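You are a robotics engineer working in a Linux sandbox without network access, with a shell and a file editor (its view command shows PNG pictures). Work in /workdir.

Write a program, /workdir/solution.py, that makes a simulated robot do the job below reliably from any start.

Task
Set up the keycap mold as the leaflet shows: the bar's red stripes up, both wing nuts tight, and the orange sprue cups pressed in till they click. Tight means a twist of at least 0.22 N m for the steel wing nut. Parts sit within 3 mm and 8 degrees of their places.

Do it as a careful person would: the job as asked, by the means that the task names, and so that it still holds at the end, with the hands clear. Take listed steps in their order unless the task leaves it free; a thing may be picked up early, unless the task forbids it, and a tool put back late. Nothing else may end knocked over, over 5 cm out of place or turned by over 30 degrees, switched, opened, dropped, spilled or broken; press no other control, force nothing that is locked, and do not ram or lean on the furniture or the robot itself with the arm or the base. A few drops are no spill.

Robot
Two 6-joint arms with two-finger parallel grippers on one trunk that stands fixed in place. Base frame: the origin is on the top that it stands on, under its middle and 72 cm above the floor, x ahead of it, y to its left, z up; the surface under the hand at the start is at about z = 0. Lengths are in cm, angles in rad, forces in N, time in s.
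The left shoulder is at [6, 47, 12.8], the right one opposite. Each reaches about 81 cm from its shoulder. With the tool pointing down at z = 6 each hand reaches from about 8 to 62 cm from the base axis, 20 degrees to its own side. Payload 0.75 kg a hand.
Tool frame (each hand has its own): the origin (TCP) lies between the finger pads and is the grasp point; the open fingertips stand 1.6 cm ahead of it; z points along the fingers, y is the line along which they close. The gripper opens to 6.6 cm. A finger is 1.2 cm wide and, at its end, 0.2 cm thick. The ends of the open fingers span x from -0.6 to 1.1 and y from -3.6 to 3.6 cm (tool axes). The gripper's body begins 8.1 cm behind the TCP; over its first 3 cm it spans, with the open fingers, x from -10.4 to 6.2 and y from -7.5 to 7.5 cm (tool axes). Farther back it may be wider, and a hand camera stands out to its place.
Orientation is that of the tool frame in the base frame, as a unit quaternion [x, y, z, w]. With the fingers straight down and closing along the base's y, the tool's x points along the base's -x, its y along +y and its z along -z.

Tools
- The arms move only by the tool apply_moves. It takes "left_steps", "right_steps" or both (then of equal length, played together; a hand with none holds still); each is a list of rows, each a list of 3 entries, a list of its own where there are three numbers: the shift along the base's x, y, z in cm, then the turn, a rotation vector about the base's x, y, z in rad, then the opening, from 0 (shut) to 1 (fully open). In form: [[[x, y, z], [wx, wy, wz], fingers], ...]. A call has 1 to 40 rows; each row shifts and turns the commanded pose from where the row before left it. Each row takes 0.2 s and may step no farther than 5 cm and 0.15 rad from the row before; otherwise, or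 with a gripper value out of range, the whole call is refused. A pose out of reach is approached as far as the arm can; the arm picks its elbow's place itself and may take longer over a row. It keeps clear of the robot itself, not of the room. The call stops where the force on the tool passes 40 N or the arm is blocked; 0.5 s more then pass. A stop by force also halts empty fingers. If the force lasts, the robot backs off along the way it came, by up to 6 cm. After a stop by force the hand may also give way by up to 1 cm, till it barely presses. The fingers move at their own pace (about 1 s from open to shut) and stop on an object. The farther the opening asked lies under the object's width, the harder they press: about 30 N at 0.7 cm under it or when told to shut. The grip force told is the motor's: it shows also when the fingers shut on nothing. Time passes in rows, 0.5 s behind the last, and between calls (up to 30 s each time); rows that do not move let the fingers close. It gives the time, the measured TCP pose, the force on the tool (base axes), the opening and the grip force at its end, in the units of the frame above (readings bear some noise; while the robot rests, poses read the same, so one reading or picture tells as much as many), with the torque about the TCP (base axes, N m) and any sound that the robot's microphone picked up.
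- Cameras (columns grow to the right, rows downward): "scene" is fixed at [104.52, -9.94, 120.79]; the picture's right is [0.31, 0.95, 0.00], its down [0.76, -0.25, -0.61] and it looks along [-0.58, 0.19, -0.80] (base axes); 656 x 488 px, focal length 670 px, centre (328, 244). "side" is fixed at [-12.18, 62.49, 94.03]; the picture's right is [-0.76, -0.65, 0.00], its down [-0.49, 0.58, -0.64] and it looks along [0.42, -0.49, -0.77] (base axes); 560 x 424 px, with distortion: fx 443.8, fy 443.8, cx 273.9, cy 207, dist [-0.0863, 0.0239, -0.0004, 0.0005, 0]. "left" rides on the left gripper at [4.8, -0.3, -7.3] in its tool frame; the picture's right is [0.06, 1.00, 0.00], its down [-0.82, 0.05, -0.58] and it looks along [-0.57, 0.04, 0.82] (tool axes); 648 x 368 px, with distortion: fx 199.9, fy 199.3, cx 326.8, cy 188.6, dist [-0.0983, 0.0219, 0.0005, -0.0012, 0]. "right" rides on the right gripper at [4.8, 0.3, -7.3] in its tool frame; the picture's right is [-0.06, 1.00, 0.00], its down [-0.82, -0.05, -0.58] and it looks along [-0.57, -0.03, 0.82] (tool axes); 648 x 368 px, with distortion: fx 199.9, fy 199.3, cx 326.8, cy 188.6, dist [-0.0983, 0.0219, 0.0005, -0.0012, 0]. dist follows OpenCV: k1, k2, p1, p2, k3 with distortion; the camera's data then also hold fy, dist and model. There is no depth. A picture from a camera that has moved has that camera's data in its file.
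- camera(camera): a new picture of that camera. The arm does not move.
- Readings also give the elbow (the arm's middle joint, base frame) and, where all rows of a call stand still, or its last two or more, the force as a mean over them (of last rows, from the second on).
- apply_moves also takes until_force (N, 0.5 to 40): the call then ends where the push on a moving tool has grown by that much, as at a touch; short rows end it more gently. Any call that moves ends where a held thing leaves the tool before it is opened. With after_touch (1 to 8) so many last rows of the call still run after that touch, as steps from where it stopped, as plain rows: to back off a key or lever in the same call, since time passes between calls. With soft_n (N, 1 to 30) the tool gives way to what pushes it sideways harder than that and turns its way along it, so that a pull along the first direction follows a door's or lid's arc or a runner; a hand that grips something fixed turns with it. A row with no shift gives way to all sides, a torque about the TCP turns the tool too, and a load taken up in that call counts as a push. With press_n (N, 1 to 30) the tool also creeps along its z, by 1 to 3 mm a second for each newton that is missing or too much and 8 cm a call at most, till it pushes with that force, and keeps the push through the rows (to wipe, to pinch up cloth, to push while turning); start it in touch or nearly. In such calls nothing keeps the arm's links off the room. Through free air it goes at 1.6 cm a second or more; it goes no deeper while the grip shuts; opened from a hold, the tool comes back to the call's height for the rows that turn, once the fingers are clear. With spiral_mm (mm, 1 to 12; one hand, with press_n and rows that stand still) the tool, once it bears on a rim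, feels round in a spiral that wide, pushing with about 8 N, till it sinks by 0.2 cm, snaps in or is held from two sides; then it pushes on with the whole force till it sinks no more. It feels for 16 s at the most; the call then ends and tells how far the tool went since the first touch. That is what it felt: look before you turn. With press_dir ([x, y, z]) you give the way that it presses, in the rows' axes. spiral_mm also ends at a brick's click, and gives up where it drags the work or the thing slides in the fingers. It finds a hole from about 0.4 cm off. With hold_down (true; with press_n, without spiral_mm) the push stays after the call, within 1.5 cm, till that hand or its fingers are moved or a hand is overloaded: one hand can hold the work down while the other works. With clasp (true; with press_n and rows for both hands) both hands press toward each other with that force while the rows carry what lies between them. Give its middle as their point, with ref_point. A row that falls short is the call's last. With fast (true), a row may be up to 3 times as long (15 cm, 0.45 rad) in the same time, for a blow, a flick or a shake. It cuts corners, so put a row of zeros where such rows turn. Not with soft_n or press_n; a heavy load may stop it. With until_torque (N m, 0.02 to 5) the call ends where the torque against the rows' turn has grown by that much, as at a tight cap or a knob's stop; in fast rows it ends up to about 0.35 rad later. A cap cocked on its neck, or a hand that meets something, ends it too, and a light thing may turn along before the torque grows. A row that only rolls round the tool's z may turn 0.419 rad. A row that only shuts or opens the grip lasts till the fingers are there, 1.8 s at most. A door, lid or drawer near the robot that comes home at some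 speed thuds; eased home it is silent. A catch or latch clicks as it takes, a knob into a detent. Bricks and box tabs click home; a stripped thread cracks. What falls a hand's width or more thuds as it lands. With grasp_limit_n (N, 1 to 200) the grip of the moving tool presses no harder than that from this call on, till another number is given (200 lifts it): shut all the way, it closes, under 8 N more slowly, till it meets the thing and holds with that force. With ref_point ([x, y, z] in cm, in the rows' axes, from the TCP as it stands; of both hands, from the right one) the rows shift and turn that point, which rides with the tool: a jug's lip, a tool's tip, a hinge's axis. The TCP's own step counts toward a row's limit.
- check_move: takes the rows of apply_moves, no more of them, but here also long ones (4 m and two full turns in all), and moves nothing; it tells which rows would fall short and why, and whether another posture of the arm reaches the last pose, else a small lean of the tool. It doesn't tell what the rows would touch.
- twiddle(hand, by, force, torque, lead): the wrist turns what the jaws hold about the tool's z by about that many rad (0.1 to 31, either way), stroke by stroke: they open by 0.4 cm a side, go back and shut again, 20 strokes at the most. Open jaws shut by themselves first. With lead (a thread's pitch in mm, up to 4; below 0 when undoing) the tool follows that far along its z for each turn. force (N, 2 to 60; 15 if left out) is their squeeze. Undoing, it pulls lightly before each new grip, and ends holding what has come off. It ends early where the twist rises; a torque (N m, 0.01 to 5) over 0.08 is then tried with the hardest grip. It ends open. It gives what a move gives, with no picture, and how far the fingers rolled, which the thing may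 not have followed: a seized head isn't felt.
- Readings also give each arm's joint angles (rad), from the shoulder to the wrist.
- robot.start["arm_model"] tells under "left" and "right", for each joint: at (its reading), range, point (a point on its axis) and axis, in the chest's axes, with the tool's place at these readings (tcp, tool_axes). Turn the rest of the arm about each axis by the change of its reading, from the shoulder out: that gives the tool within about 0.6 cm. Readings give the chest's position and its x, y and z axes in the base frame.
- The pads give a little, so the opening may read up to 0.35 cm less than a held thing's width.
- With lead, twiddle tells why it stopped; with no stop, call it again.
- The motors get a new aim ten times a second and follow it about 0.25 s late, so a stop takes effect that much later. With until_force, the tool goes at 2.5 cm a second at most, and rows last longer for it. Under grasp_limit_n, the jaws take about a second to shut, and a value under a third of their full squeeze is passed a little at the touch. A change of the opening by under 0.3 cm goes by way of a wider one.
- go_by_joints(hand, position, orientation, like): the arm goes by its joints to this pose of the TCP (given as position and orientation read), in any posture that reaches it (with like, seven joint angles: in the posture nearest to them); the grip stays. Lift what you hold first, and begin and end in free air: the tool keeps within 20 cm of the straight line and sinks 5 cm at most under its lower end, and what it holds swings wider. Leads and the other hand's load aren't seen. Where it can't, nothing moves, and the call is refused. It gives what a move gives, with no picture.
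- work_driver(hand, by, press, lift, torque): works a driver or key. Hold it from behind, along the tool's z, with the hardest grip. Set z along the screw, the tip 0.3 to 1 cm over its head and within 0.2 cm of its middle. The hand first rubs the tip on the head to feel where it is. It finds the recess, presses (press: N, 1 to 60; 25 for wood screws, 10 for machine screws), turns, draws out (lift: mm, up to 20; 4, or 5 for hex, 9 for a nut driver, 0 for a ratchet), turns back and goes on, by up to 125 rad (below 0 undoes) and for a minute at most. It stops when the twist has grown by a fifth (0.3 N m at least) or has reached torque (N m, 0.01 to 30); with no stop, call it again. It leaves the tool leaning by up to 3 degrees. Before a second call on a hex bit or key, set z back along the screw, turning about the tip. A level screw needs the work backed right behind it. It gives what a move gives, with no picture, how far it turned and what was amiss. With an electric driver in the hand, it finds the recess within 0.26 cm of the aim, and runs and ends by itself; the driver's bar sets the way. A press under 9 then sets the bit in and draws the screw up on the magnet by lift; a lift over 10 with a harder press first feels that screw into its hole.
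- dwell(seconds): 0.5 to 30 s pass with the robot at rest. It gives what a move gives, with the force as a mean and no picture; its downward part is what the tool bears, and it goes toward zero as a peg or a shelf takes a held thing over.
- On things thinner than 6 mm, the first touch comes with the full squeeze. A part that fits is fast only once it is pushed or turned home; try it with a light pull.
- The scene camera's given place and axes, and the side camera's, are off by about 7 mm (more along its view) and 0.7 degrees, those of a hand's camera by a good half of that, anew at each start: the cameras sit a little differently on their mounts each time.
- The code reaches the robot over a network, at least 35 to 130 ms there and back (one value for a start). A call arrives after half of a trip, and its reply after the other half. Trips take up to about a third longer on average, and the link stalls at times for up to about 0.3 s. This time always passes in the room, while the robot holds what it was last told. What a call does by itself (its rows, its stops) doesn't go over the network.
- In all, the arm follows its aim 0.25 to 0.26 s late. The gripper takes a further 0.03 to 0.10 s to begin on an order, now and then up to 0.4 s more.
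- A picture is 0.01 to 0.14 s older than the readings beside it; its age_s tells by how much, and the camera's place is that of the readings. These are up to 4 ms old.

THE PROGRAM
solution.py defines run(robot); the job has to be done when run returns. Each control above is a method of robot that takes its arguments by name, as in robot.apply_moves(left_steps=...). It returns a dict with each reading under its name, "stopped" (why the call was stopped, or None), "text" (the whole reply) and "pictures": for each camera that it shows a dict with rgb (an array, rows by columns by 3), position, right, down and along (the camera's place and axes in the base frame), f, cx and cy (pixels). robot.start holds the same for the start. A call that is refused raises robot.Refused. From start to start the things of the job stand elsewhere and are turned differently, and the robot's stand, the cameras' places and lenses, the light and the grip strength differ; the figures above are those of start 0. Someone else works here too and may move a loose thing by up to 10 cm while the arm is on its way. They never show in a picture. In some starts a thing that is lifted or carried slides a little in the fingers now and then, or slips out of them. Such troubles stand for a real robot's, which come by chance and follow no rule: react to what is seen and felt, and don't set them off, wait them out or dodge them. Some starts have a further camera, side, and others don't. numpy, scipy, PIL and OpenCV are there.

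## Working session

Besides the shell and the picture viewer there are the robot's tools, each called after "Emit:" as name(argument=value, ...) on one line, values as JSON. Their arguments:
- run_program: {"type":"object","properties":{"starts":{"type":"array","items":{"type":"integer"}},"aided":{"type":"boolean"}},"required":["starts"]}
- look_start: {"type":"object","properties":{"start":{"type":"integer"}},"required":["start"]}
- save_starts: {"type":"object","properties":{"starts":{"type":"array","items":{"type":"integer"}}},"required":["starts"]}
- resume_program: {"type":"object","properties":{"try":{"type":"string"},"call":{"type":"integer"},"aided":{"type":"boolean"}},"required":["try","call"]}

Start 0 reads:
t: 0.0
left_position: [28.19, 6.33, 27.47]
left_orientation: [0.004, 1.0, 0.009, -0.005]
left_contact_force: [0.0, -0.8, 0.9]
left_moment: [0.02, 0.02, 0.0]
left_grip_width: 6.59
left_grip_force: 0.1
left_joint angles: [1.072, 0.457, 0.0, 0.761, 0.0, 1.944, 1.065]
left_elbow: [14.92, 30.71, 37.12]
right_position: [36.26, -20.75, 22.07]
right_orientation: [-0.002, 1.0, -0.007, -0.008]
right_contact_force: [0.4, -0.1, -1.6]
right_moment: [0.01, -0.03, -0.06]
right_grip_width: 6.59
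right_grip_force: 0.1
right_joint angles: [0.716, 0.154, 0.0, 1.4, 0.0, 1.609, 0.71]
right_elbow: [13.9, -40.12, 41.5]
chest position: [0.01, -0.01, 12.8]
chest axes: [[1.0, -0.0004, 0.0], [0.0004, 1.0, 0.0], [0.0, 0.0, 1.0]]
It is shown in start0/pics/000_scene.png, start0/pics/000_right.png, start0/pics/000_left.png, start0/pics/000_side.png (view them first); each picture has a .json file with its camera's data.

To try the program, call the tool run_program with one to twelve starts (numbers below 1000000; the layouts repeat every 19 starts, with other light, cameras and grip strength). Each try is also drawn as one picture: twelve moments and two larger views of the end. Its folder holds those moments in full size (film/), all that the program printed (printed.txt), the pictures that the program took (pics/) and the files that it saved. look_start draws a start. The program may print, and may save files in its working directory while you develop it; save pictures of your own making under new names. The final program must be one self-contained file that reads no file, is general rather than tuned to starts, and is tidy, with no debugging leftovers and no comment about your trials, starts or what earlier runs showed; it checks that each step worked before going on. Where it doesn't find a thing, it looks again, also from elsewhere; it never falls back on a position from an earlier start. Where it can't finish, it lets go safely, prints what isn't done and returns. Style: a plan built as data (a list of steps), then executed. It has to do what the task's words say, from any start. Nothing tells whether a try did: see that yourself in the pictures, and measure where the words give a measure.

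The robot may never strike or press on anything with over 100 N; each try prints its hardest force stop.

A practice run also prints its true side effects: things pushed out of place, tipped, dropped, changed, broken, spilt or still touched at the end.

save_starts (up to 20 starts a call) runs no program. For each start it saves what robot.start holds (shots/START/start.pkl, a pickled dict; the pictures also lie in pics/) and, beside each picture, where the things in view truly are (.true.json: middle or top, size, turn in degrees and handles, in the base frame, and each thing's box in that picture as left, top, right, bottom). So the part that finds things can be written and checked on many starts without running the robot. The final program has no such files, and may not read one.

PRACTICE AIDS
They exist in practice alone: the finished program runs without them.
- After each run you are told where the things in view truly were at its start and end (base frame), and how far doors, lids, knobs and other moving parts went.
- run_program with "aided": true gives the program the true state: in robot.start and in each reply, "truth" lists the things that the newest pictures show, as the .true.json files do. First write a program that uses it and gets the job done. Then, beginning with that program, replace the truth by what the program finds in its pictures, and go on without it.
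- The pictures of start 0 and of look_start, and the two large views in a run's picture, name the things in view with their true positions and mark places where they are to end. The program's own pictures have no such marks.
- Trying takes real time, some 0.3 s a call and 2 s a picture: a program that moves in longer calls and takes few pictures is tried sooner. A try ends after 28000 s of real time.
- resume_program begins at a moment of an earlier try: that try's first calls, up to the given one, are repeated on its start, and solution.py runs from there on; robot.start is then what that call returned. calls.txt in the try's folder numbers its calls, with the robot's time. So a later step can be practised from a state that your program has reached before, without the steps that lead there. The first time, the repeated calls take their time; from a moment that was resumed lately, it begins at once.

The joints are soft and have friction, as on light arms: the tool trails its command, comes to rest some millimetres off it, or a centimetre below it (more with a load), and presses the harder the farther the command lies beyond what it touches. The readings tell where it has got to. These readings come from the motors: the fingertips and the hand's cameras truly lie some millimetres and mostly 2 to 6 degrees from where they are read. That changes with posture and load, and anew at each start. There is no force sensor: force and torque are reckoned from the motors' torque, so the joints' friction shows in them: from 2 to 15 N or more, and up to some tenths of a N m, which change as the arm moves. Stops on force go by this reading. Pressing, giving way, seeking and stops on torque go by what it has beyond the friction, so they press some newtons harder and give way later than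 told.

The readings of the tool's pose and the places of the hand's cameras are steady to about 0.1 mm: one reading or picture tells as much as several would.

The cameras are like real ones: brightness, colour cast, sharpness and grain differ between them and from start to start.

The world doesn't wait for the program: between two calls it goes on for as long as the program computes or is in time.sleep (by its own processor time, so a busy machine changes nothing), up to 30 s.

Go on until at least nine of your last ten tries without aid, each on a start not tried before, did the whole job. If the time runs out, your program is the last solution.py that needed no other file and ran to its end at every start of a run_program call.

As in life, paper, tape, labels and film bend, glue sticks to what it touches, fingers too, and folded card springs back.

```bash
cd /workdir; ls -laR . | head -60; cat start0/pics/*.json; nproc; free -g
```

```text
.:
total 16
drwxr-xr-x  4 agent agent 4096 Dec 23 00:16 .
drwxr-xr-x 22 root  root  4096 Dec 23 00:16 ..
drwxr-xr-x  2 agent agent 4096 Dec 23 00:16 pics
drwxr-xr-x  3 agent agent 4096 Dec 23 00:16 start0

./pics:
total 8
drwxr-xr-x 2 agent agent 4096 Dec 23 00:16 .
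drwxr-xr-x 4 agent agent 4096 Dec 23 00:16 ..

./start0:
total 12
drwxr-xr-x 3 agent agent 4096 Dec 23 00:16 .
drwxr-xr-x 4 agent agent 4096 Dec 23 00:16 ..
drwxr-xr-x 2 agent agent 4096 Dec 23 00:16 pics

./start0/pics:
total 1704
drwxr-xr-x 2 agent agent   4096 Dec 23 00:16 .
drwxr-xr-x 3 agent agent   4096 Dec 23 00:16 ..
-rw-r--r-- 1 agent agent    272 Jan  1  1970 000_left.json
-rw-r--r-- 1 agent agent 345080 Jan  1  1970 000_left.png
-rw-r--r-- 1 agent agent    276 Jan  1  1970 000_right.json
-rw-r--r-- 1 agent agent 346143 Jan  1  1970 000_right.png
-rw-r--r-- 1 agent agent    195 Jan  1  1970 000_scene.json
-rw-r--r-- 1 agent agent 592029 Jan  1  1970 000_scene.png
-rw-r--r-- 1 agent agent    275 Jan  1  1970 000_side.json
-rw-r--r-- 1 agent agent 426970 Jan  1  1970 000_side.png
{"position": [23.49, 5.91, 34.8], "right": [-0.0513, 0.9985, 0.0196], "down": [0.8234, 0.0313, 0.5665], "along": [0.5651, 0.0453, -0.8238], "f": 199.9, "cx": 326.8, "cy": 188.6, "fy": 199.3, "dist": [-0.0983, 0.0219, 0.0005, -0.0012, 0], "model": "radial", "age_s": 0.026}{"position": [31.6, -20.22, 29.47], "right": [0.0583, 0.9982, -0.0139], "down": [0.8261, -0.0404, 0.5621], "along": [0.5605, -0.0443, -0.8269], "f": 199.9, "cx": 326.8, "cy": 188.6, "fy": 199.3, "dist": [-0.0983, 0.0219, 0.0005, -0.0012, 0], "model": "radial", "age_s": 0.052}{"position": [104.52, -9.94, 120.79], "right": [0.3102, 0.9507, 0.0], "down": [0.7568, -0.247, -0.6052], "along": [-0.5753, 0.1877, -0.7961], "f": 670.4, "cx": 328.0, "cy": 244.0, "age_s": 0.028}{"position": [-12.18, 62.49, 94.03], "right": [-0.763, -0.6464, 0.0], "down": [-0.4948, 0.5841, -0.6434], "along": [0.4159, -0.4909, -0.7655], "f": 443.8, "cx": 273.9, "cy": 207.0, "fy": 443.8, "dist": [-0.0863, 0.0239, -0.0004, 0.0005, 0], "model": "radial",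 "age_s": 0.053}2
               total        used        free      shared  buff/cache   available
Mem:               3           0           3           0           0           3
Swap:              0           0           0
```

View /workdir/start0/pics/000_scene.png

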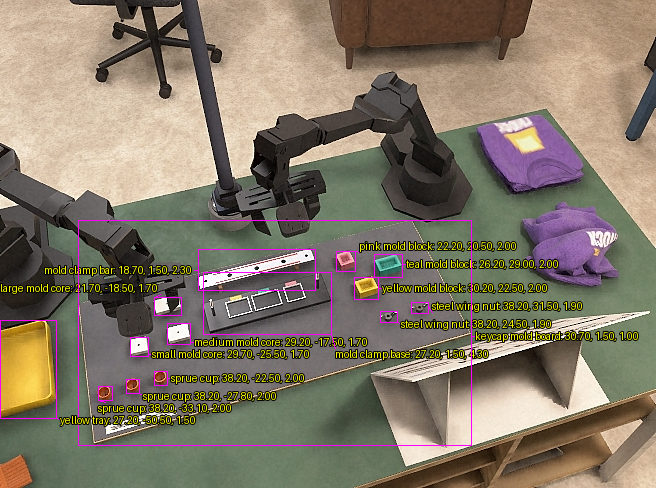

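View /workdir/start0/pics/000_right.png

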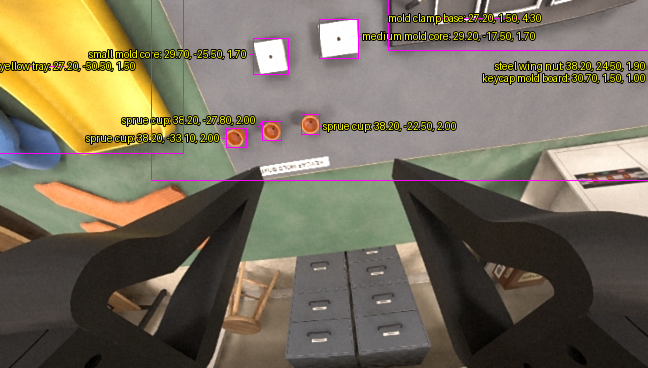

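View /workdir/start0/pics/000_left.png

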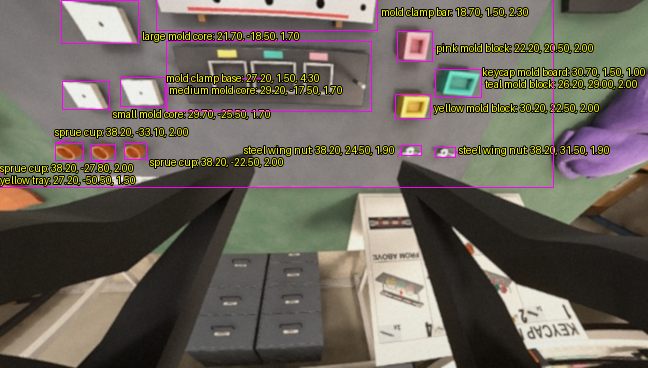

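View /workdir/start0/pics/000_side.png

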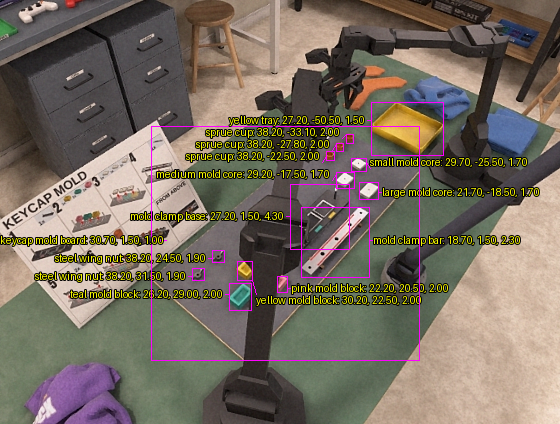

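Emit:
save_starts(starts=[0,1,2,3,4,5,6,7,8,9,10,11,12,13,14,15,16,17,18,19])

```text
shots/0: start.pkl, pics/000_scene.true.json, pics/000_right.true.json, pics/000_left.true.json, pics/000_side.true.json
shots/1: start.pkl, pics/000_scene.true.json, pics/000_right.true.json, pics/000_left.true.json, pics/000_side.true.json
shots/2: start.pkl, pics/000_scene.true.json, pics/000_right.true.json, pics/000_left.true.json, pics/000_side.true.json
shots/3: start.pkl, pics/000_scene.true.json, pics/000_right.true.json, pics/000_left.true.json, pics/000_side.true.json
shots/4: start.pkl, pics/000_scene.true.json, pics/000_right.true.json, pics/000_left.true.json, pics/000_side.true.json
shots/5: start.pkl, pics/000_scene.true.json, pics/000_right.true.json, pics/000_left.true.json, pics/000_side.true.json
shots/6: start.pkl, pics/000_scene.true.json, pics/000_right.true.json, pics/000_left.true.json, pics/000_side.true.json
shots/7: start.pkl, pics/000_scene.true.json, pics/000_right.true.json, pics/000_left.true.json, pics/000_side.true.json
shots/8: start.pkl, pics/000_scene.true.json, pics/000_right.true.json, pics/000_left.true.json, pics/000_side.true.json
shots/9: start.pkl, pics/000_scene.true.json, pics/000_right.true.json, pics/000_left.true.json, pics/000_side.true.json
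shots/10: start.pkl, pics/000_scene.true.json, pics/000_right.true.json, pics/000_left.true.json, pics/000_side.true.json
shots/11: start.pkl, pics/000_scene.true.json, pics/000_right.true.json, pics/000_left.true.json, pics/000_side.true.json
shots/12: start.pkl, pics/000_scene.true.json, pics/000_right.true.json, pics/000_left.true.json, pics/000_side.true.json
shots/13: start.pkl, pics/000_scene.true.json, pics/000_right.true.json, pics/000_left.true.json, pics/000_side.true.json
shots/14: start.pkl, pics/000_scene.true.json, pics/000_right.true.json, pics/000_left.true.json, pics/000_side.true.json
shots/15: start.pkl, pics/000_scene.true.json, pics/000_right.true.json, pics/000_left.true.json, pics/000_side.true.json
shots/16: start.pkl, pics/000_scene.true.json, pics/000_right.true.json, pics/000_left.true.json, pics/000_side.true.json
shots/17: start.pkl, pics/000_scene.true.json, pics/000_right.true.json, pics/000_left.true.json, pics/000_side.true.json
shots/18: start.pkl, pics/000_scene.true.json, pics/000_right.true.json, pics/000_left.true.json, pics/000_side.true.json
shots/19: start.pkl, pics/000_scene.true.json, pics/000_right.true.json, pics/000_left.true.json, pics/000_side.true.json
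```

```bash
cd /workdir; ls -R shots | head -40; cat shots/0/pics/*scene*.true.json; python3 -c "
import pickle
d=pickle.load(open('shots/0/start.pkl','rb'))
for k,v in d.items():
    if k!='pictures': print(k,v)
"; python3 -V; pip list 2>/dev/null
```

```text
shots:
0
1
10
11
12
13
14
15
16
17
18
19
2
3
4
5
6
7
8
9

shots/0:
pics
start.pkl

shots/0/pics:
000_left.json
000_left.png
000_left.true.json
000_right.json
000_right.png
000_right.true.json
000_scene.json
000_scene.png
000_scene.true.json
000_side.json
000_side.png
000_side.true.json

{"time_s": 0.0, "things": [{"name": "pink mold block", "centre": [22.2, 20.5, 2.0], "size": [3.2, 3.2, 2.2], "yaw": -86.0, "tilt": 0, "foot_top_z": [0.9, 3.1], "box": [336, 251, 355, 271]}, {"name": "small mold core", "centre": [29.7, -25.5, 1.7], "size": [3.2, 3.2, 1.6], "yaw": -93.0, "tilt": 0, "foot_top_z": [0.9, 2.5], "box": [130, 337, 148, 356]}, {"name": "teal mold block", "centre": [26.2, 29.0, 2.0], "size": [5.1, 3.2, 2.2], "yaw": -89.0, "tilt": 0, "foot_top_z": [0.9, 3.1], "box": [374, 254, 402, 277]}, {"name": "large mold core", "centre": [21.7, -18.5, 1.7], "size": [5.1, 3.2, 1.6], "yaw": -89.0, "tilt": 0, "foot_top_z": [0.9, 2.5], "box": [154, 297, 181, 315]}, {"name": "yellow mold block", "centre": [30.2, 22.5, 2.0], "size": [4.1, 3.2, 2.2], "yaw": -87.0, "tilt": 0, "foot_top_z": [0.9, 3.1], "box": [354, 277, 378, 299]}, {"name": "medium mold core", "centre": [29.2, -17.5, 1.7], "size": [4.1, 3.2, 1.6], "yaw": -91.0, "tilt": 0, "foot_top_z": [0.9, 2.5], "box": [167, 323, 190, 344]}, {"name": "mold clamp bar", "centre": [18.7, 1.5, 2.3], "size": [25.2, 3.0, 0.8], "yaw": -90.0, "tilt": 0, "foot_top_z": [1.9, 2.7], "box": [198, 249, 315, 290]}, {"name": "steel wing nut", "centre": [38.2, 24.5, 1.9], "size": [3.6, 1.6, 1.9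], "yaw": -90.0, "tilt": 0, "foot_top_z": [0.9, 2.8], "box": [380, 311, 397, 322]}, {"name": "steel wing nut", "centre": [38.2, 31.5, 1.9], "size": [3.6, 1.6, 1.9], "yaw": -90.0, "tilt": 0, "foot_top_z": [0.9, 2.8], "box": [411, 302, 428, 313]}, {"name": "sprue cup", "centre": [38.2, -22.5, 2.0], "size": [2.3, 2.3, 2.2], "yaw": -90.0, "tilt": 0, "foot_top_z": [0.9, 3.1], "box": [154, 371, 167, 385]}, {"name": "sprue cup", "centre": [38.2, -27.8, 2.0], "size": [2.3, 2.3, 2.2], "yaw": -90.0, "tilt": 0, "foot_top_z": [0.9, 3.1], "box": [126, 379, 139, 393]}, {"name": "sprue cup", "centre": [38.2, -33.1, 2.0], "size": [2.3, 2.3, 2.2], "yaw": -90.0, "tilt": 0, "foot_top_z": [0.9, 3.1], "box": [98, 386, 112, 400]}, {"name": "mold clamp base", "centre": [27.2, 1.5, 4.3], "size": [26.0, 7.2, 6.8], "yaw": -90.0, "tilt": 0, "foot_top_z": [0.9, 7.7], "box": [203, 272, 331, 334]}, {"name": "keycap mold board", "centre": [30.7, 1.5, 1.0], "size": [76.0, 32.0, 1.9], "yaw": -90.0, "tilt": 0, "foot_top_z": [0.0, 1.9], "box": [78, 220, 471, 445]}, {"name": "yellow tray", "centre": [27.2, -50.5, 1.5], "size": [16.0, 18.0, 3.0], "yaw": -90.0, "tilt": 0, "foot_top_z": [0.0, 3.0], "box": [0, 320, 56, 418]}]}stopped None
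text t: 0.0
left_position: [28.19, 6.33, 27.47]
left_orientation: [0.004, 1.0, 0.009, -0.005]
left_contact_force: [0.0, -0.8, 0.9]
left_moment: [0.02, 0.02, 0.0]
left_grip_width: 6.59
left_grip_force: 0.1
left_joint angles: [1.072, 0.457, 0.0, 0.761, 0.0, 1.944, 1.065]
left_elbow: [14.92, 30.71, 37.12]
right_position: [36.26, -20.75, 22.07]
right_orientation: [-0.002, 1.0, -0.007, -0.008]
right_contact_force: [0.4, -0.1, -1.6]
right_moment: [0.01, -0.03, -0.06]
right_grip_width: 6.59
right_grip_force: 0.1
right_joint angles: [0.716, 0.154, 0.0, 1.4, 0.0, 1.609, 0.71]
right_elbow: [13.9, -40.12, 41.5]
chest position: [0.01, -0.01, 12.8]
chest axes: [[1.0, -0.0004, 0.0], [0.0004, 1.0, 0.0], [0.0, 0.0, 1.0]]
t 0.0
left_position [28.19, 6.33, 27.47]
left_orientation [0.004, 1.0, 0.009, -0.005]
left_contact_force [0.0, -0.8, 0.9]
left_moment [0.02, 0.02, 0.0]
left_grip_width 6.59
left_grip_force 0.1
left_joint angles [1.072, 0.457, 0.0, 0.761, 0.0, 1.944, 1.065]
left_elbow [14.92, 30.71, 37.12]
right_position [36.26, -20.75, 22.07]
right_orientation [-0.002, 1.0, -0.007, -0.008]
right_contact_force [0.4, -0.1, -1.6]
right_moment [0.01, -0.03, -0.06]
right_grip_width 6.59
right_grip_force 0.1
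right_joint angles [0.716, 0.154, 0.0, 1.4, 0.0, 1.609, 0.71]
right_elbow [13.9, -40.12, 41.5]
chest position [0.01, -0.01, 12.8]
chest axes [[1.0, -0.0004, 0.0], [0.0004, 1.0, 0.0], [0.0, 0.0, 1.0]]
arm_model {'left': {'at': [1.07093, 0.45745, 0.0, 0.76131, 0.00087, 1.94412, 1.06448], 'range': [[-3.05433, 3.05433], [-1.81514, 1.22173], [0.0, 0.0], [0.03491, 3.10669], [-3.05433, 3.05433], [-1.8326, 2.19911], [-3.05433, 3.05433]], 'point': [[6.0, 47.0, -4.8], [6.0, 47.0, 0.0], [6.0, 47.0, 0.0], [14.91, 30.68, 24.29], [23.91, 14.21, 31.18], [28.41, 5.97, 34.63], [28.3, 6.16, 24.16]], 'axis': [[0.0, 0.0, -1.0], [0.8776, 0.4793, 0.0], [0.0, 0.0, 0.0], [0.8776, 0.4793, 0.0], [-0.45, 0.8238, -0.3448], [0.8778, 0.4791, -0.0008], [0.0109, -0.0183, 0.9998]], 'slides': [False, False, False, False, False, False, False], 'tcp': [28.2, 6.33, 14.66], 'tool_axes': [[-0.9999, 0.0058, 0.0102], [0.006, 0.9998, 0.0182], [-0.0101, 0.0183, -0.9998]]}, 'right': {'at': [0.71524, 0.15429, 0.0, 1.39906, 0.00017, 1.60919, 0.7107], 'range': [[-3.05433, 3.05433], [-1.81514, 1.22173], [0.0, 0.0], [0.03491, 3.10669], [-3.05433, 3.05433], [-1.8326, 2.19911], [-3.05433, 3.05433]], 'point': [[6.0, -47.0, -4.8], [6.0, -47.0, 0.0], [6.0, -47.0, 0.0], [13.92, -40.12, 28.73], [29.02, -27.0, 29.08], [36.57, -20.45, 29.25], [36.4, -20.59, 18.78]], 'axis': [[0.0, 0.0, 1.0], [-0.6558, 0.7549, 0.0], [0.0, 0.0, 0.0], [-0.6558, 0.7549, 0.0], [0.7548, 0.6557, 0.0174], [-0.6558, 0.7549, 0.0002], [-0.0161, -0.0137, -0.9998]], 'slides': [False, False, False, False, False, False, False], 'tcp': [36.25, -20.72, 9.28], 'tool_axes': [[-0.9999, -0.0036, 0.0153], [-0.0038, 0.9999, -0.0136], [-0.0153, -0.0137, -0.9998]]}}
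Python 3.13.15
```

```bash
cd /workdir; python3 -c "
import json,pickle
for s in range(20):
    d=json.load(open(f'shots/{s}/pics/000_scene.true.json'))
    st=pickle.load(open(f'shots/{s}/start.pkl','rb'))
    print('==',s,st['left_position'],st['right_position'],st['chest position'],st['pictures']['scene']['position'],st['pictures']['scene']['rgb'].shape,st['pictures']['scene']['f'],st['pictures']['side']['position'],st['pictures']['left']['rgb'].shape,st['pictures']['left']['f'], st['arm_model']['left']['point'][0])
    for t in d['things']:
        if s<6 or 'base' in t['name']: print('  ',t['name'],t['centre'],t['size'],t['yaw'],t['tilt'])
"; python3 -c "
import cv2,scipy,numpy,PIL;print(cv2.__version__,scipy.__version__,numpy.__version__)"; python3 -c "import torch"; python3 -c "import matplotlib"; which gcc cc
```

```text
== 0 [28.19, 6.33, 27.47] [36.26, -20.75, 22.07] [0.01, -0.01, 12.8] [104.52  -9.94 120.79] (488, 656, 3) 670.4 [-12.18  62.49  94.03] (368, 648, 3) 199.9 [6.0, 47.0, -4.8]
   pink mold block [22.2, 20.5, 2.0] [3.2, 3.2, 2.2] -86.0 0
   small mold core [29.7, -25.5, 1.7] [3.2, 3.2, 1.6] -93.0 0
   teal mold block [26.2, 29.0, 2.0] [5.1, 3.2, 2.2] -89.0 0
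   large mold core [21.7, -18.5, 1.7] [5.1, 3.2, 1.6] -89.0 0
   yellow mold block [30.2, 22.5, 2.0] [4.1, 3.2, 2.2] -87.0 0
   medium mold core [29.2, -17.5, 1.7] [4.1, 3.2, 1.6] -91.0 0
   mold clamp bar [18.7, 1.5, 2.3] [25.2, 3.0, 0.8] -90.0 0
   steel wing nut [38.2, 24.5, 1.9] [3.6, 1.6, 1.9] -90.0 0
   steel wing nut [38.2, 31.5, 1.9] [3.6, 1.6, 1.9] -90.0 0
   sprue cup [38.2, -22.5, 2.0] [2.3, 2.3, 2.2] -90.0 0
   sprue cup [38.2, -27.8, 2.0] [2.3, 2.3, 2.2] -90.0 0
   sprue cup [38.2, -33.1, 2.0] [2.3, 2.3, 2.2] -90.0 0
   mold clamp base [27.2, 1.5, 4.3] [26.0, 7.2, 6.8] -90.0 0
   keycap mold board [30.7, 1.5, 1.0] [76.0, 32.0, 1.9] -90.0 0
   yellow tray [27.2, -50.5, 1.5] [16.0, 18.0, 3.0] -90.0 0
== 1 [34.66, 6.14, 21.84] [31.11, -16.83, 24.21] [0.01, 0.0, 12.8] [-22.69 -74.37  44.05] (488, 656, 3) 670.4 [-30.62  67.04  90.94] (368, 648, 3) 199.9 [6.0, 47.0, -4.8]
   pink mold block [22.2, 20.5, 2.0] [3.2, 3.2, 2.2] -86.0 0
   small mold core [29.7, -25.5, 1.7] [3.2, 3.2, 1.6] -93.0 0
   teal mold block [26.2, 29.0, 2.0] [5.1, 3.2, 2.2] -89.0 0
   large mold core [21.7, -18.5, 1.7] [5.1, 3.2, 1.6] -89.0 0
   yellow mold block [30.2, 22.5, 2.0] [4.1, 3.2, 2.2] -87.0 0
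   medium mold core [29.2, -17.5, 1.7] [4.1, 3.2, 1.6] -91.0 0
   mold clamp bar [18.7, 1.5, 2.3] [25.2, 3.0, 0.8] -90.0 0
   steel wing nut [38.2, 24.5, 1.9] [3.6, 1.6, 1.9] -90.0 0
   steel wing nut [38.2, 31.5, 1.9] [3.6, 1.6, 1.9] -90.0 0
   sprue cup [38.2, -22.5, 2.0] [2.3, 2.3, 2.2] -90.0 0
   sprue cup [38.2, -27.8, 2.0] [2.3, 2.3, 2.2] -90.0 0
   sprue cup [38.2, -33.1, 2.0] [2.3, 2.3, 2.2] -90.0 0
   mold clamp base [27.2, 1.5, 4.3] [26.0, 7.2, 6.8] -90.0 0
   keycap mold board [30.7, 1.5, 1.0] [76.0, 32.0, 1.9] -90.0 0
   yellow tray [27.2, -50.5, 1.5] [16.0, 18.0, 3.0] -90.0 0
== 2 [33.43, 11.17, 21.97] [29.55, -19.54, 25.82] [0.0, 0.0, 12.81] [-10.04   1.69 113.37] (488, 656, 3) 613.7 [-55.9   91.53  95.66] (368, 648, 3) 199.9 [6.0, 47.0, -4.8]
   pink mold block [22.2, 20.5, 2.0] [3.2, 3.2, 2.2] -86.0 0
   small mold core [29.7, -25.5, 1.7] [3.2, 3.2, 1.6] -93.0 0
   teal mold block [26.2, 29.0, 2.0] [5.1, 3.2, 2.2] -89.0 0
   large mold core [21.7, -18.5, 1.7] [5.1, 3.2, 1.6] -89.0 0
   yellow mold block [30.2, 22.5, 2.0] [4.1, 3.2, 2.2] -87.0 0
   medium mold core [29.2, -17.5, 1.7] [4.1, 3.2, 1.6] -91.0 0
   mold clamp bar [18.7, 1.5, 2.3] [25.2, 3.0, 0.8] -90.0 0
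   steel wing nut [38.2, 24.5, 1.9] [3.6, 1.6, 1.9] -90.0 0
   steel wing nut [38.2, 31.5, 1.9] [3.6, 1.6, 1.9] -90.0 0
   sprue cup [38.2, -22.5, 2.0] [2.3, 2.3, 2.2] -90.0 0
   sprue cup [38.2, -27.8, 2.0] [2.3, 2.3, 2.2] -90.0 0
   sprue cup [38.2, -33.1, 2.0] [2.3, 2.3, 2.2] -90.0 0
   mold clamp base [27.2, 1.5, 4.3] [26.0, 7.2, 6.8] -90.0 0
   keycap mold board [30.7, 1.5, 1.0] [76.0, 32.0, 1.9] -90.0 0
   yellow tray [27.2, -50.5, 1.5] [16.0, 18.0, 3.0] -90.0 0
   keycap mold leaflet [58.7, 43.4, 13.3] [42.0, 19.3, 26.5] -89.0 0
== 3 [33.09, 12.08, 21.95] [36.13, -20.99, 22.05] [0.02, 0.0, 12.8] [-16.13   7.98 111.88] (488, 656, 3) 663.8 [-40.93 -48.89  68.5 ] (368, 648, 3) 199.9 [6.0, 47.0, -4.8]
   pink mold block [22.2, 20.5, 2.0] [3.2, 3.2, 2.2] -86.0 0
   small mold core [29.7, -25.5, 1.7] [3.2, 3.2, 1.6] -93.0 0
   teal mold block [26.2, 29.0, 2.0] [5.1, 3.2, 2.2] -89.0 0
   large mold core [21.7, -18.5, 1.7] [5.1, 3.2, 1.6] -89.0 0
   yellow mold block [30.2, 22.5, 2.0] [4.1, 3.2, 2.2] -87.0 0
   medium mold core [29.2, -17.5, 1.7] [4.1, 3.2, 1.6] -91.0 0
   mold clamp bar [18.7, 1.5, 2.3] [25.2, 3.0, 0.8] -90.0 0
   steel wing nut [38.2, 24.5, 1.9] [3.6, 1.6, 1.9] -90.0 0
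   steel wing nut [38.2, 31.5, 1.9] [3.6, 1.6, 1.9] -90.0 0
   sprue cup [38.2, -22.5, 2.0] [2.3, 2.3, 2.2] -90.0 0
   sprue cup [38.2, -27.8, 2.0] [2.3, 2.3, 2.2] -90.0 0
   sprue cup [38.2, -33.1, 2.0] [2.3, 2.3, 2.2] -90.0 0
   mold clamp base [27.2, 1.5, 4.3] [26.0, 7.2, 6.8] -90.0 0
   keycap mold board [30.7, 1.5, 1.0] [76.0, 32.0, 1.9] -90.0 0
   yellow tray [27.2, -50.5, 1.5] [16.0, 18.0, 3.0] -90.0 0
   keycap mold leaflet [58.8, 43.5, 13.3] [42.0, 19.3, 26.5] -90.0 0
== 4 [34.68, 6.12, 21.84] [29.99, -18.8, 25.38] [0.01, -0.01, 12.8] [ -5.27   4.88 114.68] (488, 656, 3) 629.8 [-30.27 -51.5   76.65] (368, 648, 3) 199.9 [6.0, 47.0, -4.8]
   pink mold block [22.2, 20.5, 2.0] [3.2, 3.2, 2.2] -86.0 0
   small mold core [29.7, -25.5, 1.7] [3.2, 3.2, 1.6] -93.0 0
   teal mold block [26.2, 29.0, 2.0] [5.1, 3.2, 2.2] -89.0 0
   large mold core [21.7, -18.5, 1.7] [5.1, 3.2, 1.6] -89.0 0
   yellow mold block [30.2, 22.5, 2.0] [4.1, 3.2, 2.2] -87.0 0
   medium mold core [29.2, -17.5, 1.7] [4.1, 3.2, 1.6] -91.0 0
   mold clamp bar [18.7, 1.5, 2.3] [25.2, 3.0, 0.8] -90.0 0
   steel wing nut [38.2, 24.5, 1.9] [3.6, 1.6, 1.9] -90.0 0
   steel wing nut [38.2, 31.5, 1.9] [3.6, 1.6, 1.9] -90.0 0
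   sprue cup [38.2, -22.5, 2.0] [2.3, 2.3, 2.2] -90.0 0
   sprue cup [38.2, -27.8, 2.0] [2.3, 2.3, 2.2] -90.0 0
   sprue cup [38.2, -33.1, 2.0] [2.3, 2.3, 2.2] -90.0 0
   mold clamp base [27.2, 1.5, 4.3] [26.0, 7.2, 6.8] -90.0 0
   keycap mold board [30.7, 1.5, 1.0] [76.0, 32.0, 1.9] -90.0 0
   yellow tray [27.2, -50.5, 1.5] [16.0, 18.0, 3.0] -90.0 0
   keycap mold leaflet [58.7, 41.5, 13.3] [42.0, 19.3, 26.5] -90.0 0
== 5 [34.26, 8.14, 21.9] [29.52, -19.53, 27.39] [0.0, 0.02, 12.8] [-31.45 -63.16  58.45] (488, 656, 3) 670.4 [-38.44  74.75  68.62] (368, 648, 3) 199.9 [6.0, 47.0, -4.8]
   pink mold block [22.2, 20.5, 2.0] [3.2, 3.2, 2.2] -86.0 0
   small mold core [29.7, -25.5, 1.7] [3.2, 3.2, 1.6] -93.0 0
   teal mold block [26.2, 29.0, 2.0] [5.1, 3.2, 2.2] -89.0 0
   large mold core [21.7, -18.5, 1.7] [5.1, 3.2, 1.6] -89.0 0
   yellow mold block [30.2, 22.5, 2.0] [4.1, 3.2, 2.2] -87.0 0
   medium mold core [29.2, -17.5, 1.7] [4.1, 3.2, 1.6] -91.0 0
   mold clamp bar [18.7, 1.5, 2.3] [25.2, 3.0, 0.8] -90.0 0
   steel wing nut [38.2, 24.5, 1.9] [3.6, 1.6, 1.9] -90.0 0
   steel wing nut [38.2, 31.5, 1.9] [3.6, 1.6, 1.9] -90.0 0
   sprue cup [38.2, -22.5, 2.0] [2.3, 2.3, 2.2] -90.0 0
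   sprue cup [38.2, -27.8, 2.0] [2.3, 2.3, 2.2] -90.0 0
   sprue cup [38.2, -33.1, 2.0] [2.3, 2.3, 2.2] -90.0 0
   mold clamp base [27.2, 1.5, 4.3] [26.0, 7.2, 6.8] -90.0 0
   keycap mold board [30.7, 1.5, 1.0] [76.0, 32.0, 1.9] -90.0 0
   yellow tray [27.2, -50.5, 1.5] [16.0, 18.0, 3.0] -90.0 0
   keycap mold leaflet [58.4, 43.6, 13.3] [42.0, 19.3, 26.5] -89.0 0
== 6 [34.72, 6.15, 21.84] [35.24, -22.31, 22.1] [0.0, 0.01, 12.79] [-10.17   6.29 112.66] (488, 656, 3) 670.4 [128.78 -30.26  86.77] (368, 648, 3) 199.9 [6.0, 47.0, -4.8]
   mold clamp base [27.2, 1.5, 4.3] [26.0, 7.2, 6.8] -90.0 0
== 7 [27.98, 7.16, 27.4] [35.18, -22.48, 22.05] [0.01, -0.0, 12.81] [-28.95 -59.65  68.09] (488, 656, 3) 670.4 [ 5.61 99.97 68.06] (368, 648, 3) 199.9 [6.0, 47.0, -4.8]
   mold clamp base [27.2, 1.5, 4.3] [26.0, 7.2, 6.8] -90.0 0
== 8 [34.62, 6.78, 21.9] [36.32, -20.55, 22.07] [0.0, -0.01, 12.79] [ -2.09  11.41 117.14] (488, 656, 3) 626.0 [-45.85 107.28  90.12] (368, 648, 3) 199.9 [6.0, 47.0, -4.8]
   mold clamp base [27.2, 1.5, 4.3] [26.0, 7.2, 6.8] -90.0 0
== 9 [33.78, 10.01, 21.94] [33.85, -24.54, 26.32] [0.01, -0.01, 12.8] [ -3.27   3.78 115.86] (488, 656, 3) 605.4 [ 3.32 69.19 99.29] (368, 648, 3) 199.9 [6.0, 47.0, -4.8]
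   mold clamp base [27.2, 1.5, 4.3] [26.0, 7.2, 6.8] -90.0 0
== 10 [34.5, 7.22, 23.99] [34.37, -23.82, 22.14] [-0.0, 0.01, 12.81] [-11.     4.34 113.65] (488, 656, 3) 644.8 [-49.4   82.59 110.25] (368, 648, 3) 199.9 [6.0, 47.0, -4.8]
   mold clamp base [27.2, 1.5, 4.3] [26.0, 7.2, 6.8] -90.0 0
== 11 [33.68, 10.48, 21.93] [31.32, -16.57, 29.05] [-0.0, -0.0, 12.81] [-42.14 -47.19  69.36] (488, 656, 3) 670.4 [-58.82  97.22  86.95] (368, 648, 3) 199.9 [6.0, 47.0, -4.8]
   mold clamp base [27.2, 1.5, 4.3] [26.0, 7.2, 6.8] -90.0 0
== 12 [33.62, 10.9, 24.94] [30.42, -18.09, 24.43] [-0.01, -0.0, 12.81] [-39.65 -50.75  68.08] (488, 656, 3) 670.4 [-63.63  93.87  85.23] (368, 648, 3) 199.9 [6.0, 47.0, -4.8]
   mold clamp base [27.2, 1.5, 4.3] [26.0, 7.2, 6.8] -90.0 0
== 13 [34.12, 9.07, 24.37] [28.68, -20.8, 31.19] [0.01, -0.0, 12.81] [-12.44  -0.42 112.63] (488, 656, 3) 609.8 [-32.33  88.43 116.87] (368, 648, 3) 199.9 [6.0, 47.0, -4.8]
   mold clamp base [27.2, 1.5, 4.3] [26.0, 7.2, 6.8] -90.0 0
== 14 [28.32, 5.68, 26.61] [30.52, -17.95, 27.52] [0.01, -0.02, 12.8] [ 87.17 -47.67 120.57] (488, 656, 3) 670.4 [-77.54 -97.4  113.85] (368, 648, 3) 199.9 [6.0, 47.0, -4.8]
   mold clamp base [27.2, 1.5, 4.3] [26.0, 7.2, 6.8] -90.0 0
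== 15 [33.6, 10.72, 21.92] [35.91, -21.33, 22.05] [0.0, -0.01, 12.8] [-42.06 -54.36  59.54] (488, 656, 3) 670.4 [-55.9   95.96  91.73] (368, 648, 3) 199.9 [6.0, 47.0, -4.8]
   mold clamp base [27.2, 1.5, 4.3] [26.0, 7.2, 6.8] -90.0 0
== 16 [34.61, 6.53, 21.89] [28.54, -20.97, 30.64] [-0.02, -0.0, 12.8] [-16.87  -0.21 110.95] (488, 656, 3) 635.9 [ 89.73 -11.27  87.91] (368, 648, 3) 199.9 [6.0, 47.0, -4.8]
   mold clamp base [27.2, 1.5, 4.3] [26.0, 7.2, 6.8] -90.0 0
== 17 [33.92, 9.5, 21.91] [31.36, -16.34, 27.17] [0.0, -0.01, 12.82] [-13.13   2.01 112.67] (488, 656, 3) 634.0 [-54.28 -69.16  96.52] (368, 648, 3) 199.9 [6.0, 47.0, -4.8]
   mold clamp base [27.2, 1.5, 4.3] [26.0, 7.2, 6.8] -90.0 0
== 18 [34.21, 8.57, 21.89] [31.7, -15.73, 25.06] [0.0, 0.01, 12.82] [-14.25   3.69 112.43] (488, 656, 3) 655.1 [-15.01  70.08  92.2 ] (368, 648, 3) 199.9 [6.0, 47.0, -4.8]
   mold clamp base [27.2, 1.5, 4.3] [26.0, 7.2, 6.8] -90.0 0
== 19 [34.54, 7.16, 21.89] [36.25, -20.7, 22.06] [0.0, -0.01, 12.82] [ -9.04   1.11 111.85] (488, 656, 3) 625.5 [ 4.44 67.99 95.47] (368, 648, 3) 199.9 [6.0, 47.0, -4.8]
   mold clamp base [27.2, 1.5, 4.3] [26.0, 7.2, 6.8] -90.0 0
4.12.0 1.16.1 2.3.5Traceback (most recent call last):
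  File "<string>", line 1, in <module>
    import torch
ModuleNotFoundError: No module named 'torch'
Traceback (most recent call last):
  File "<string>", line 1, in <module>
    import matplotlib
ModuleNotFoundError: No module named 'matplotlib'
which: no gcc in (/usr/local/sbin:/usr/local/bin:/usr/sbin:/usr/bin:/sbin:/bin)
which: no cc in (/usr/local/sbin:/usr/local/bin:/usr/sbin:/usr/bin:/sbin:/bin)
```

```bash
cd /workdir; mkdir -p v; python3 -c "
import cv2,numpy as np
for cam in ['scene','side']:
  for k in range(4):
    ims=[cv2.resize(cv2.imread(f'shots/{s}/pics/000_{cam}.png'),(656,488)) for s in [(k*6+i)%20 for i in range(6)]]
    cv2.imwrite(f'v/{cam}{k}.png',np.vstack([np.hstack(ims[:3]),np.hstack(ims[3:])]))
"
```

```text
(no output)
```

View /workdir/v/scene0.png

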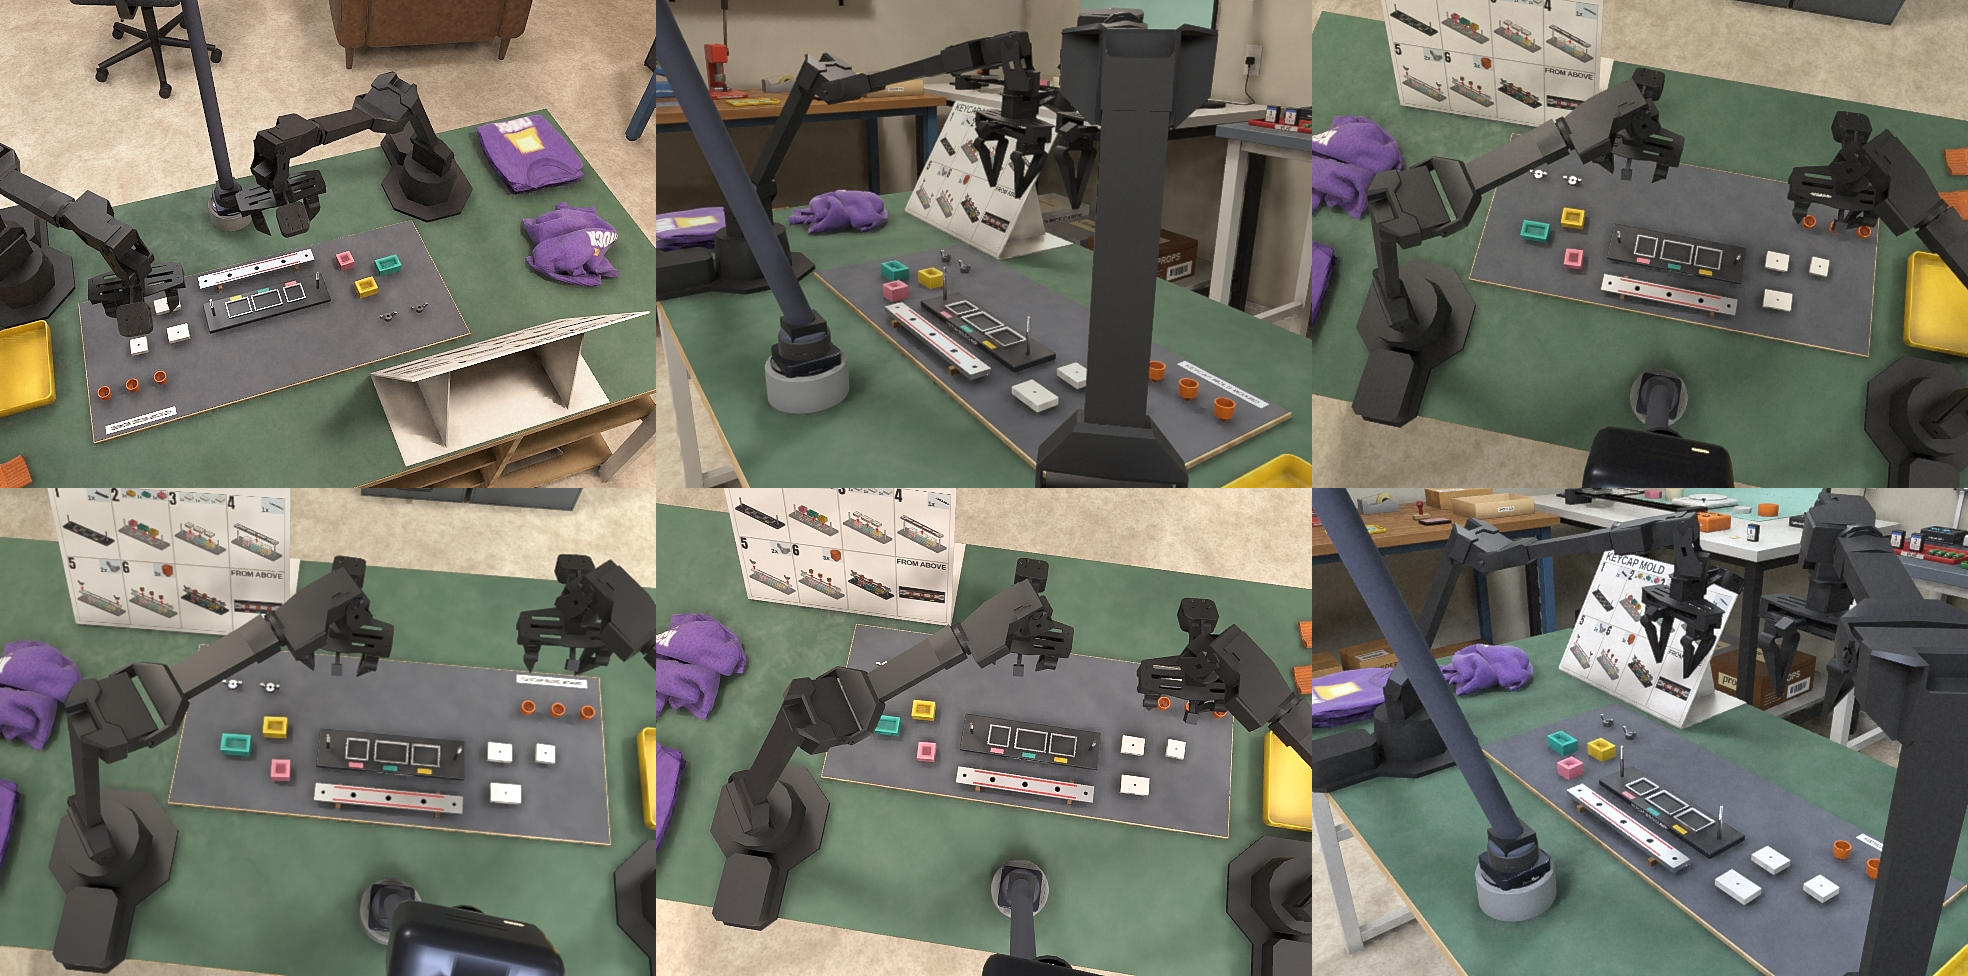

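View /workdir/v/side0.png

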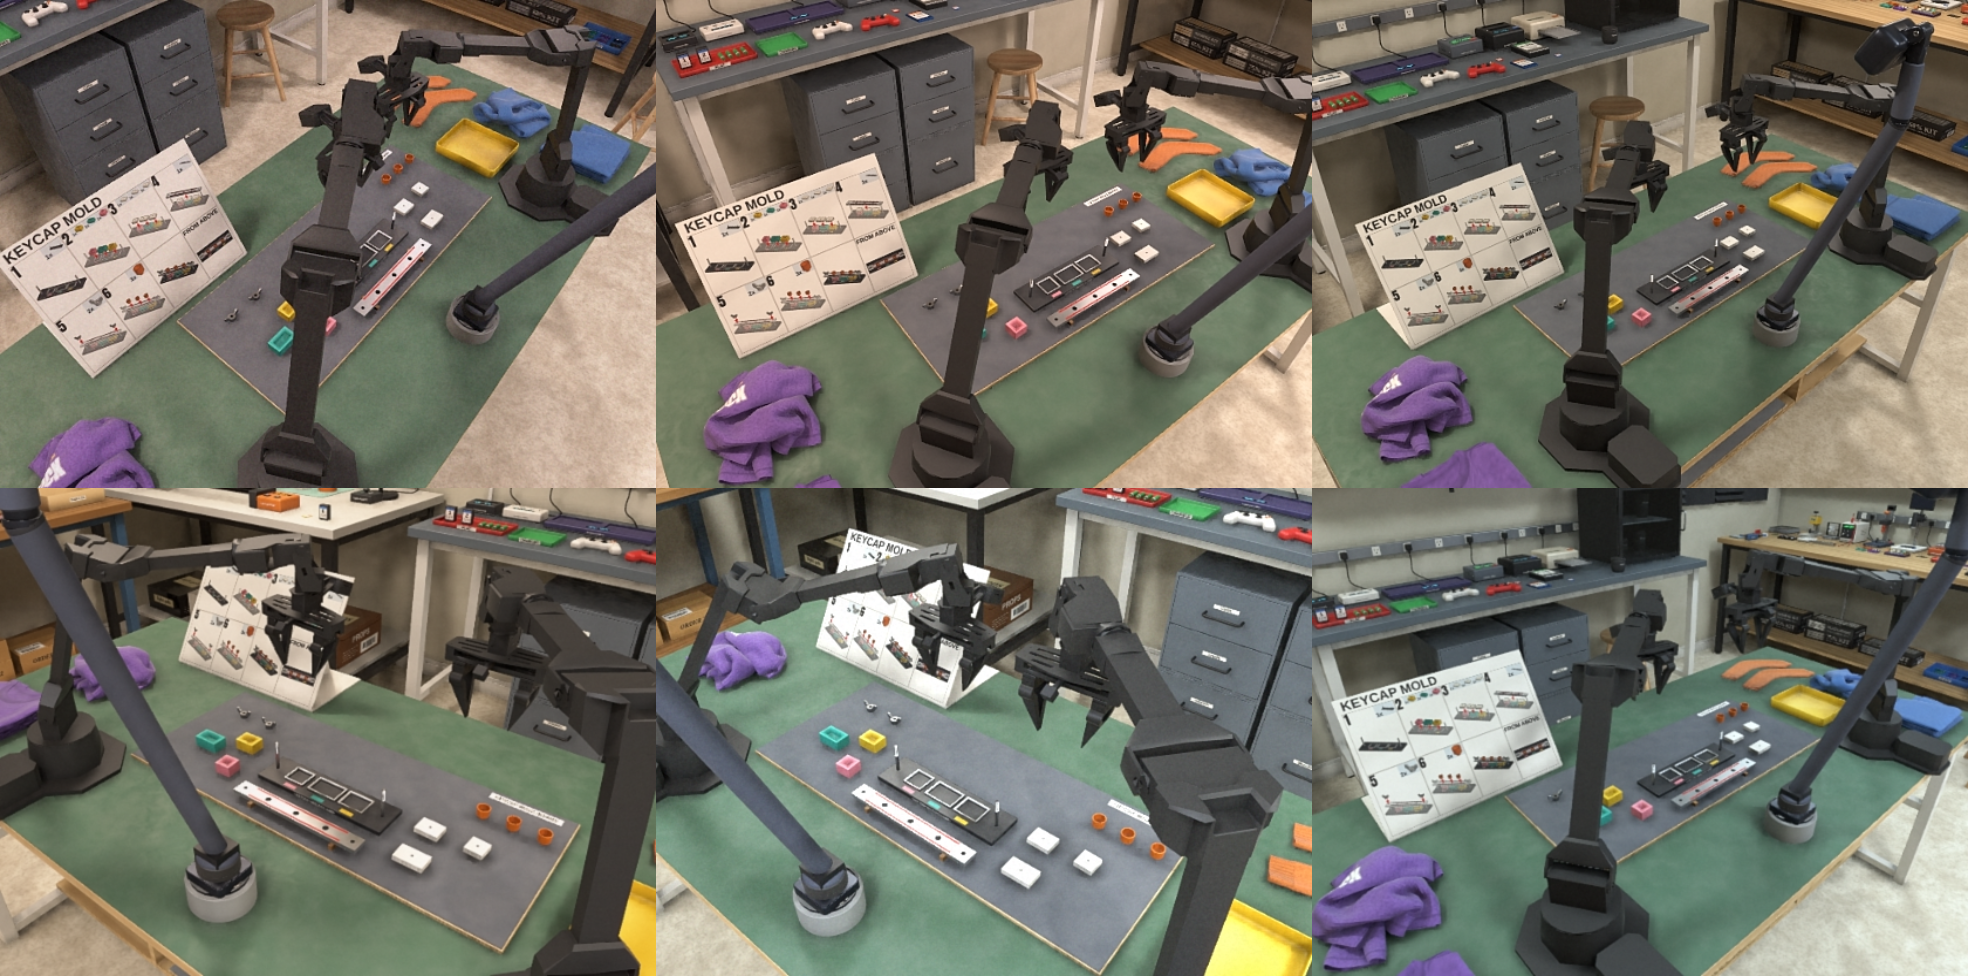

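```bash
cd /workdir; python3 -c "
import json,pickle,collections
D=collections.defaultdict(set)
for s in range(20):
  for c in ['scene','side','left','right']:
    d=json.load(open(f'shots/{s}/pics/000_{c}.true.json'))
    for t in d['things']:
        D[t['name']].add((tuple(t['centre']),t['yaw'],tuple(t['size'])))
        ex=set(t)-{'name','centre','size','yaw','tilt','foot_top_z','box'}
        if ex: print(t)
for k,v in D.items(): print(k,v)
"
python3 -c "
import cv2,numpy as np
a=cv2.imread('shots/4/pics/000_scene.png')[0:140,70:310]
b=cv2.imread('shots/0/pics/000_side.png')[115:330,0:215]
cv2.imwrite('v/a.png',cv2.resize(a,None,fx=6,fy=6,interpolation=cv2.INTER_CUBIC))
ims=[cv2.imread(f'shots/{s}/pics/000_{c}.png') for s in range(1,7) for c in ['left','right']]
cv2.imwrite('v/b.png',np.vstack([np.hstack(ims[i*3:i*3+3]) for i in range(4)]))
"
```

```text
pink mold block {((22.2, 20.5, 2.0), -86.0, (3.2, 3.2, 2.2))}
small mold core {((29.7, -25.5, 1.7), -93.0, (3.2, 3.2, 1.6))}
teal mold block {((26.2, 29.0, 2.0), -89.0, (5.1, 3.2, 2.2))}
large mold core {((21.7, -18.5, 1.7), -89.0, (5.1, 3.2, 1.6))}
yellow mold block {((30.2, 22.5, 2.0), -87.0, (4.1, 3.2, 2.2))}
medium mold core {((29.2, -17.5, 1.7), -91.0, (4.1, 3.2, 1.6))}
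mold clamp bar {((18.7, 1.5, 2.3), -90.0, (25.2, 3.0, 0.8))}
steel wing nut {((38.2, 24.5, 1.9), -90.0, (3.6, 1.6, 1.9)), ((38.2, 31.5, 1.9), -90.0, (3.6, 1.6, 1.9))}
sprue cup {((38.2, -27.8, 2.0), -90.0, (2.3, 2.3, 2.2)), ((38.2, -33.1, 2.0), -90.0, (2.3, 2.3, 2.2)), ((38.2, -22.5, 2.0), -90.0, (2.3, 2.3, 2.2))}
mold clamp base {((27.2, 1.5, 4.3), -90.0, (26.0, 7.2, 6.8))}
keycap mold board {((30.7, 1.5, 1.0), -90.0, (76.0, 32.0, 1.9))}
yellow tray {((27.2, -50.5, 1.5), -90.0, (16.0, 18.0, 3.0))}
keycap mold leaflet {((58.7, 41.5, 13.3), -90.0, (42.0, 19.3, 26.5)), ((58.6, 37.7, 13.3), -91.0, (42.0, 19.3, 26.5)), ((58.8, 43.5, 13.3), -90.0, (42.0, 19.3, 26.5)), ((58.1, 40.0, 13.3), -90.0, (42.0, 19.3, 26.5)), ((58.7, 43.4, 13.3), -89.0, (42.0, 19.3, 26.5)), ((58.2, 43.5, 13.3), -90.0, (42.0, 19.3, 26.5)), ((58.4, 43.6, 13.3), -89.0, (42.0, 19.3, 26.5))}
```

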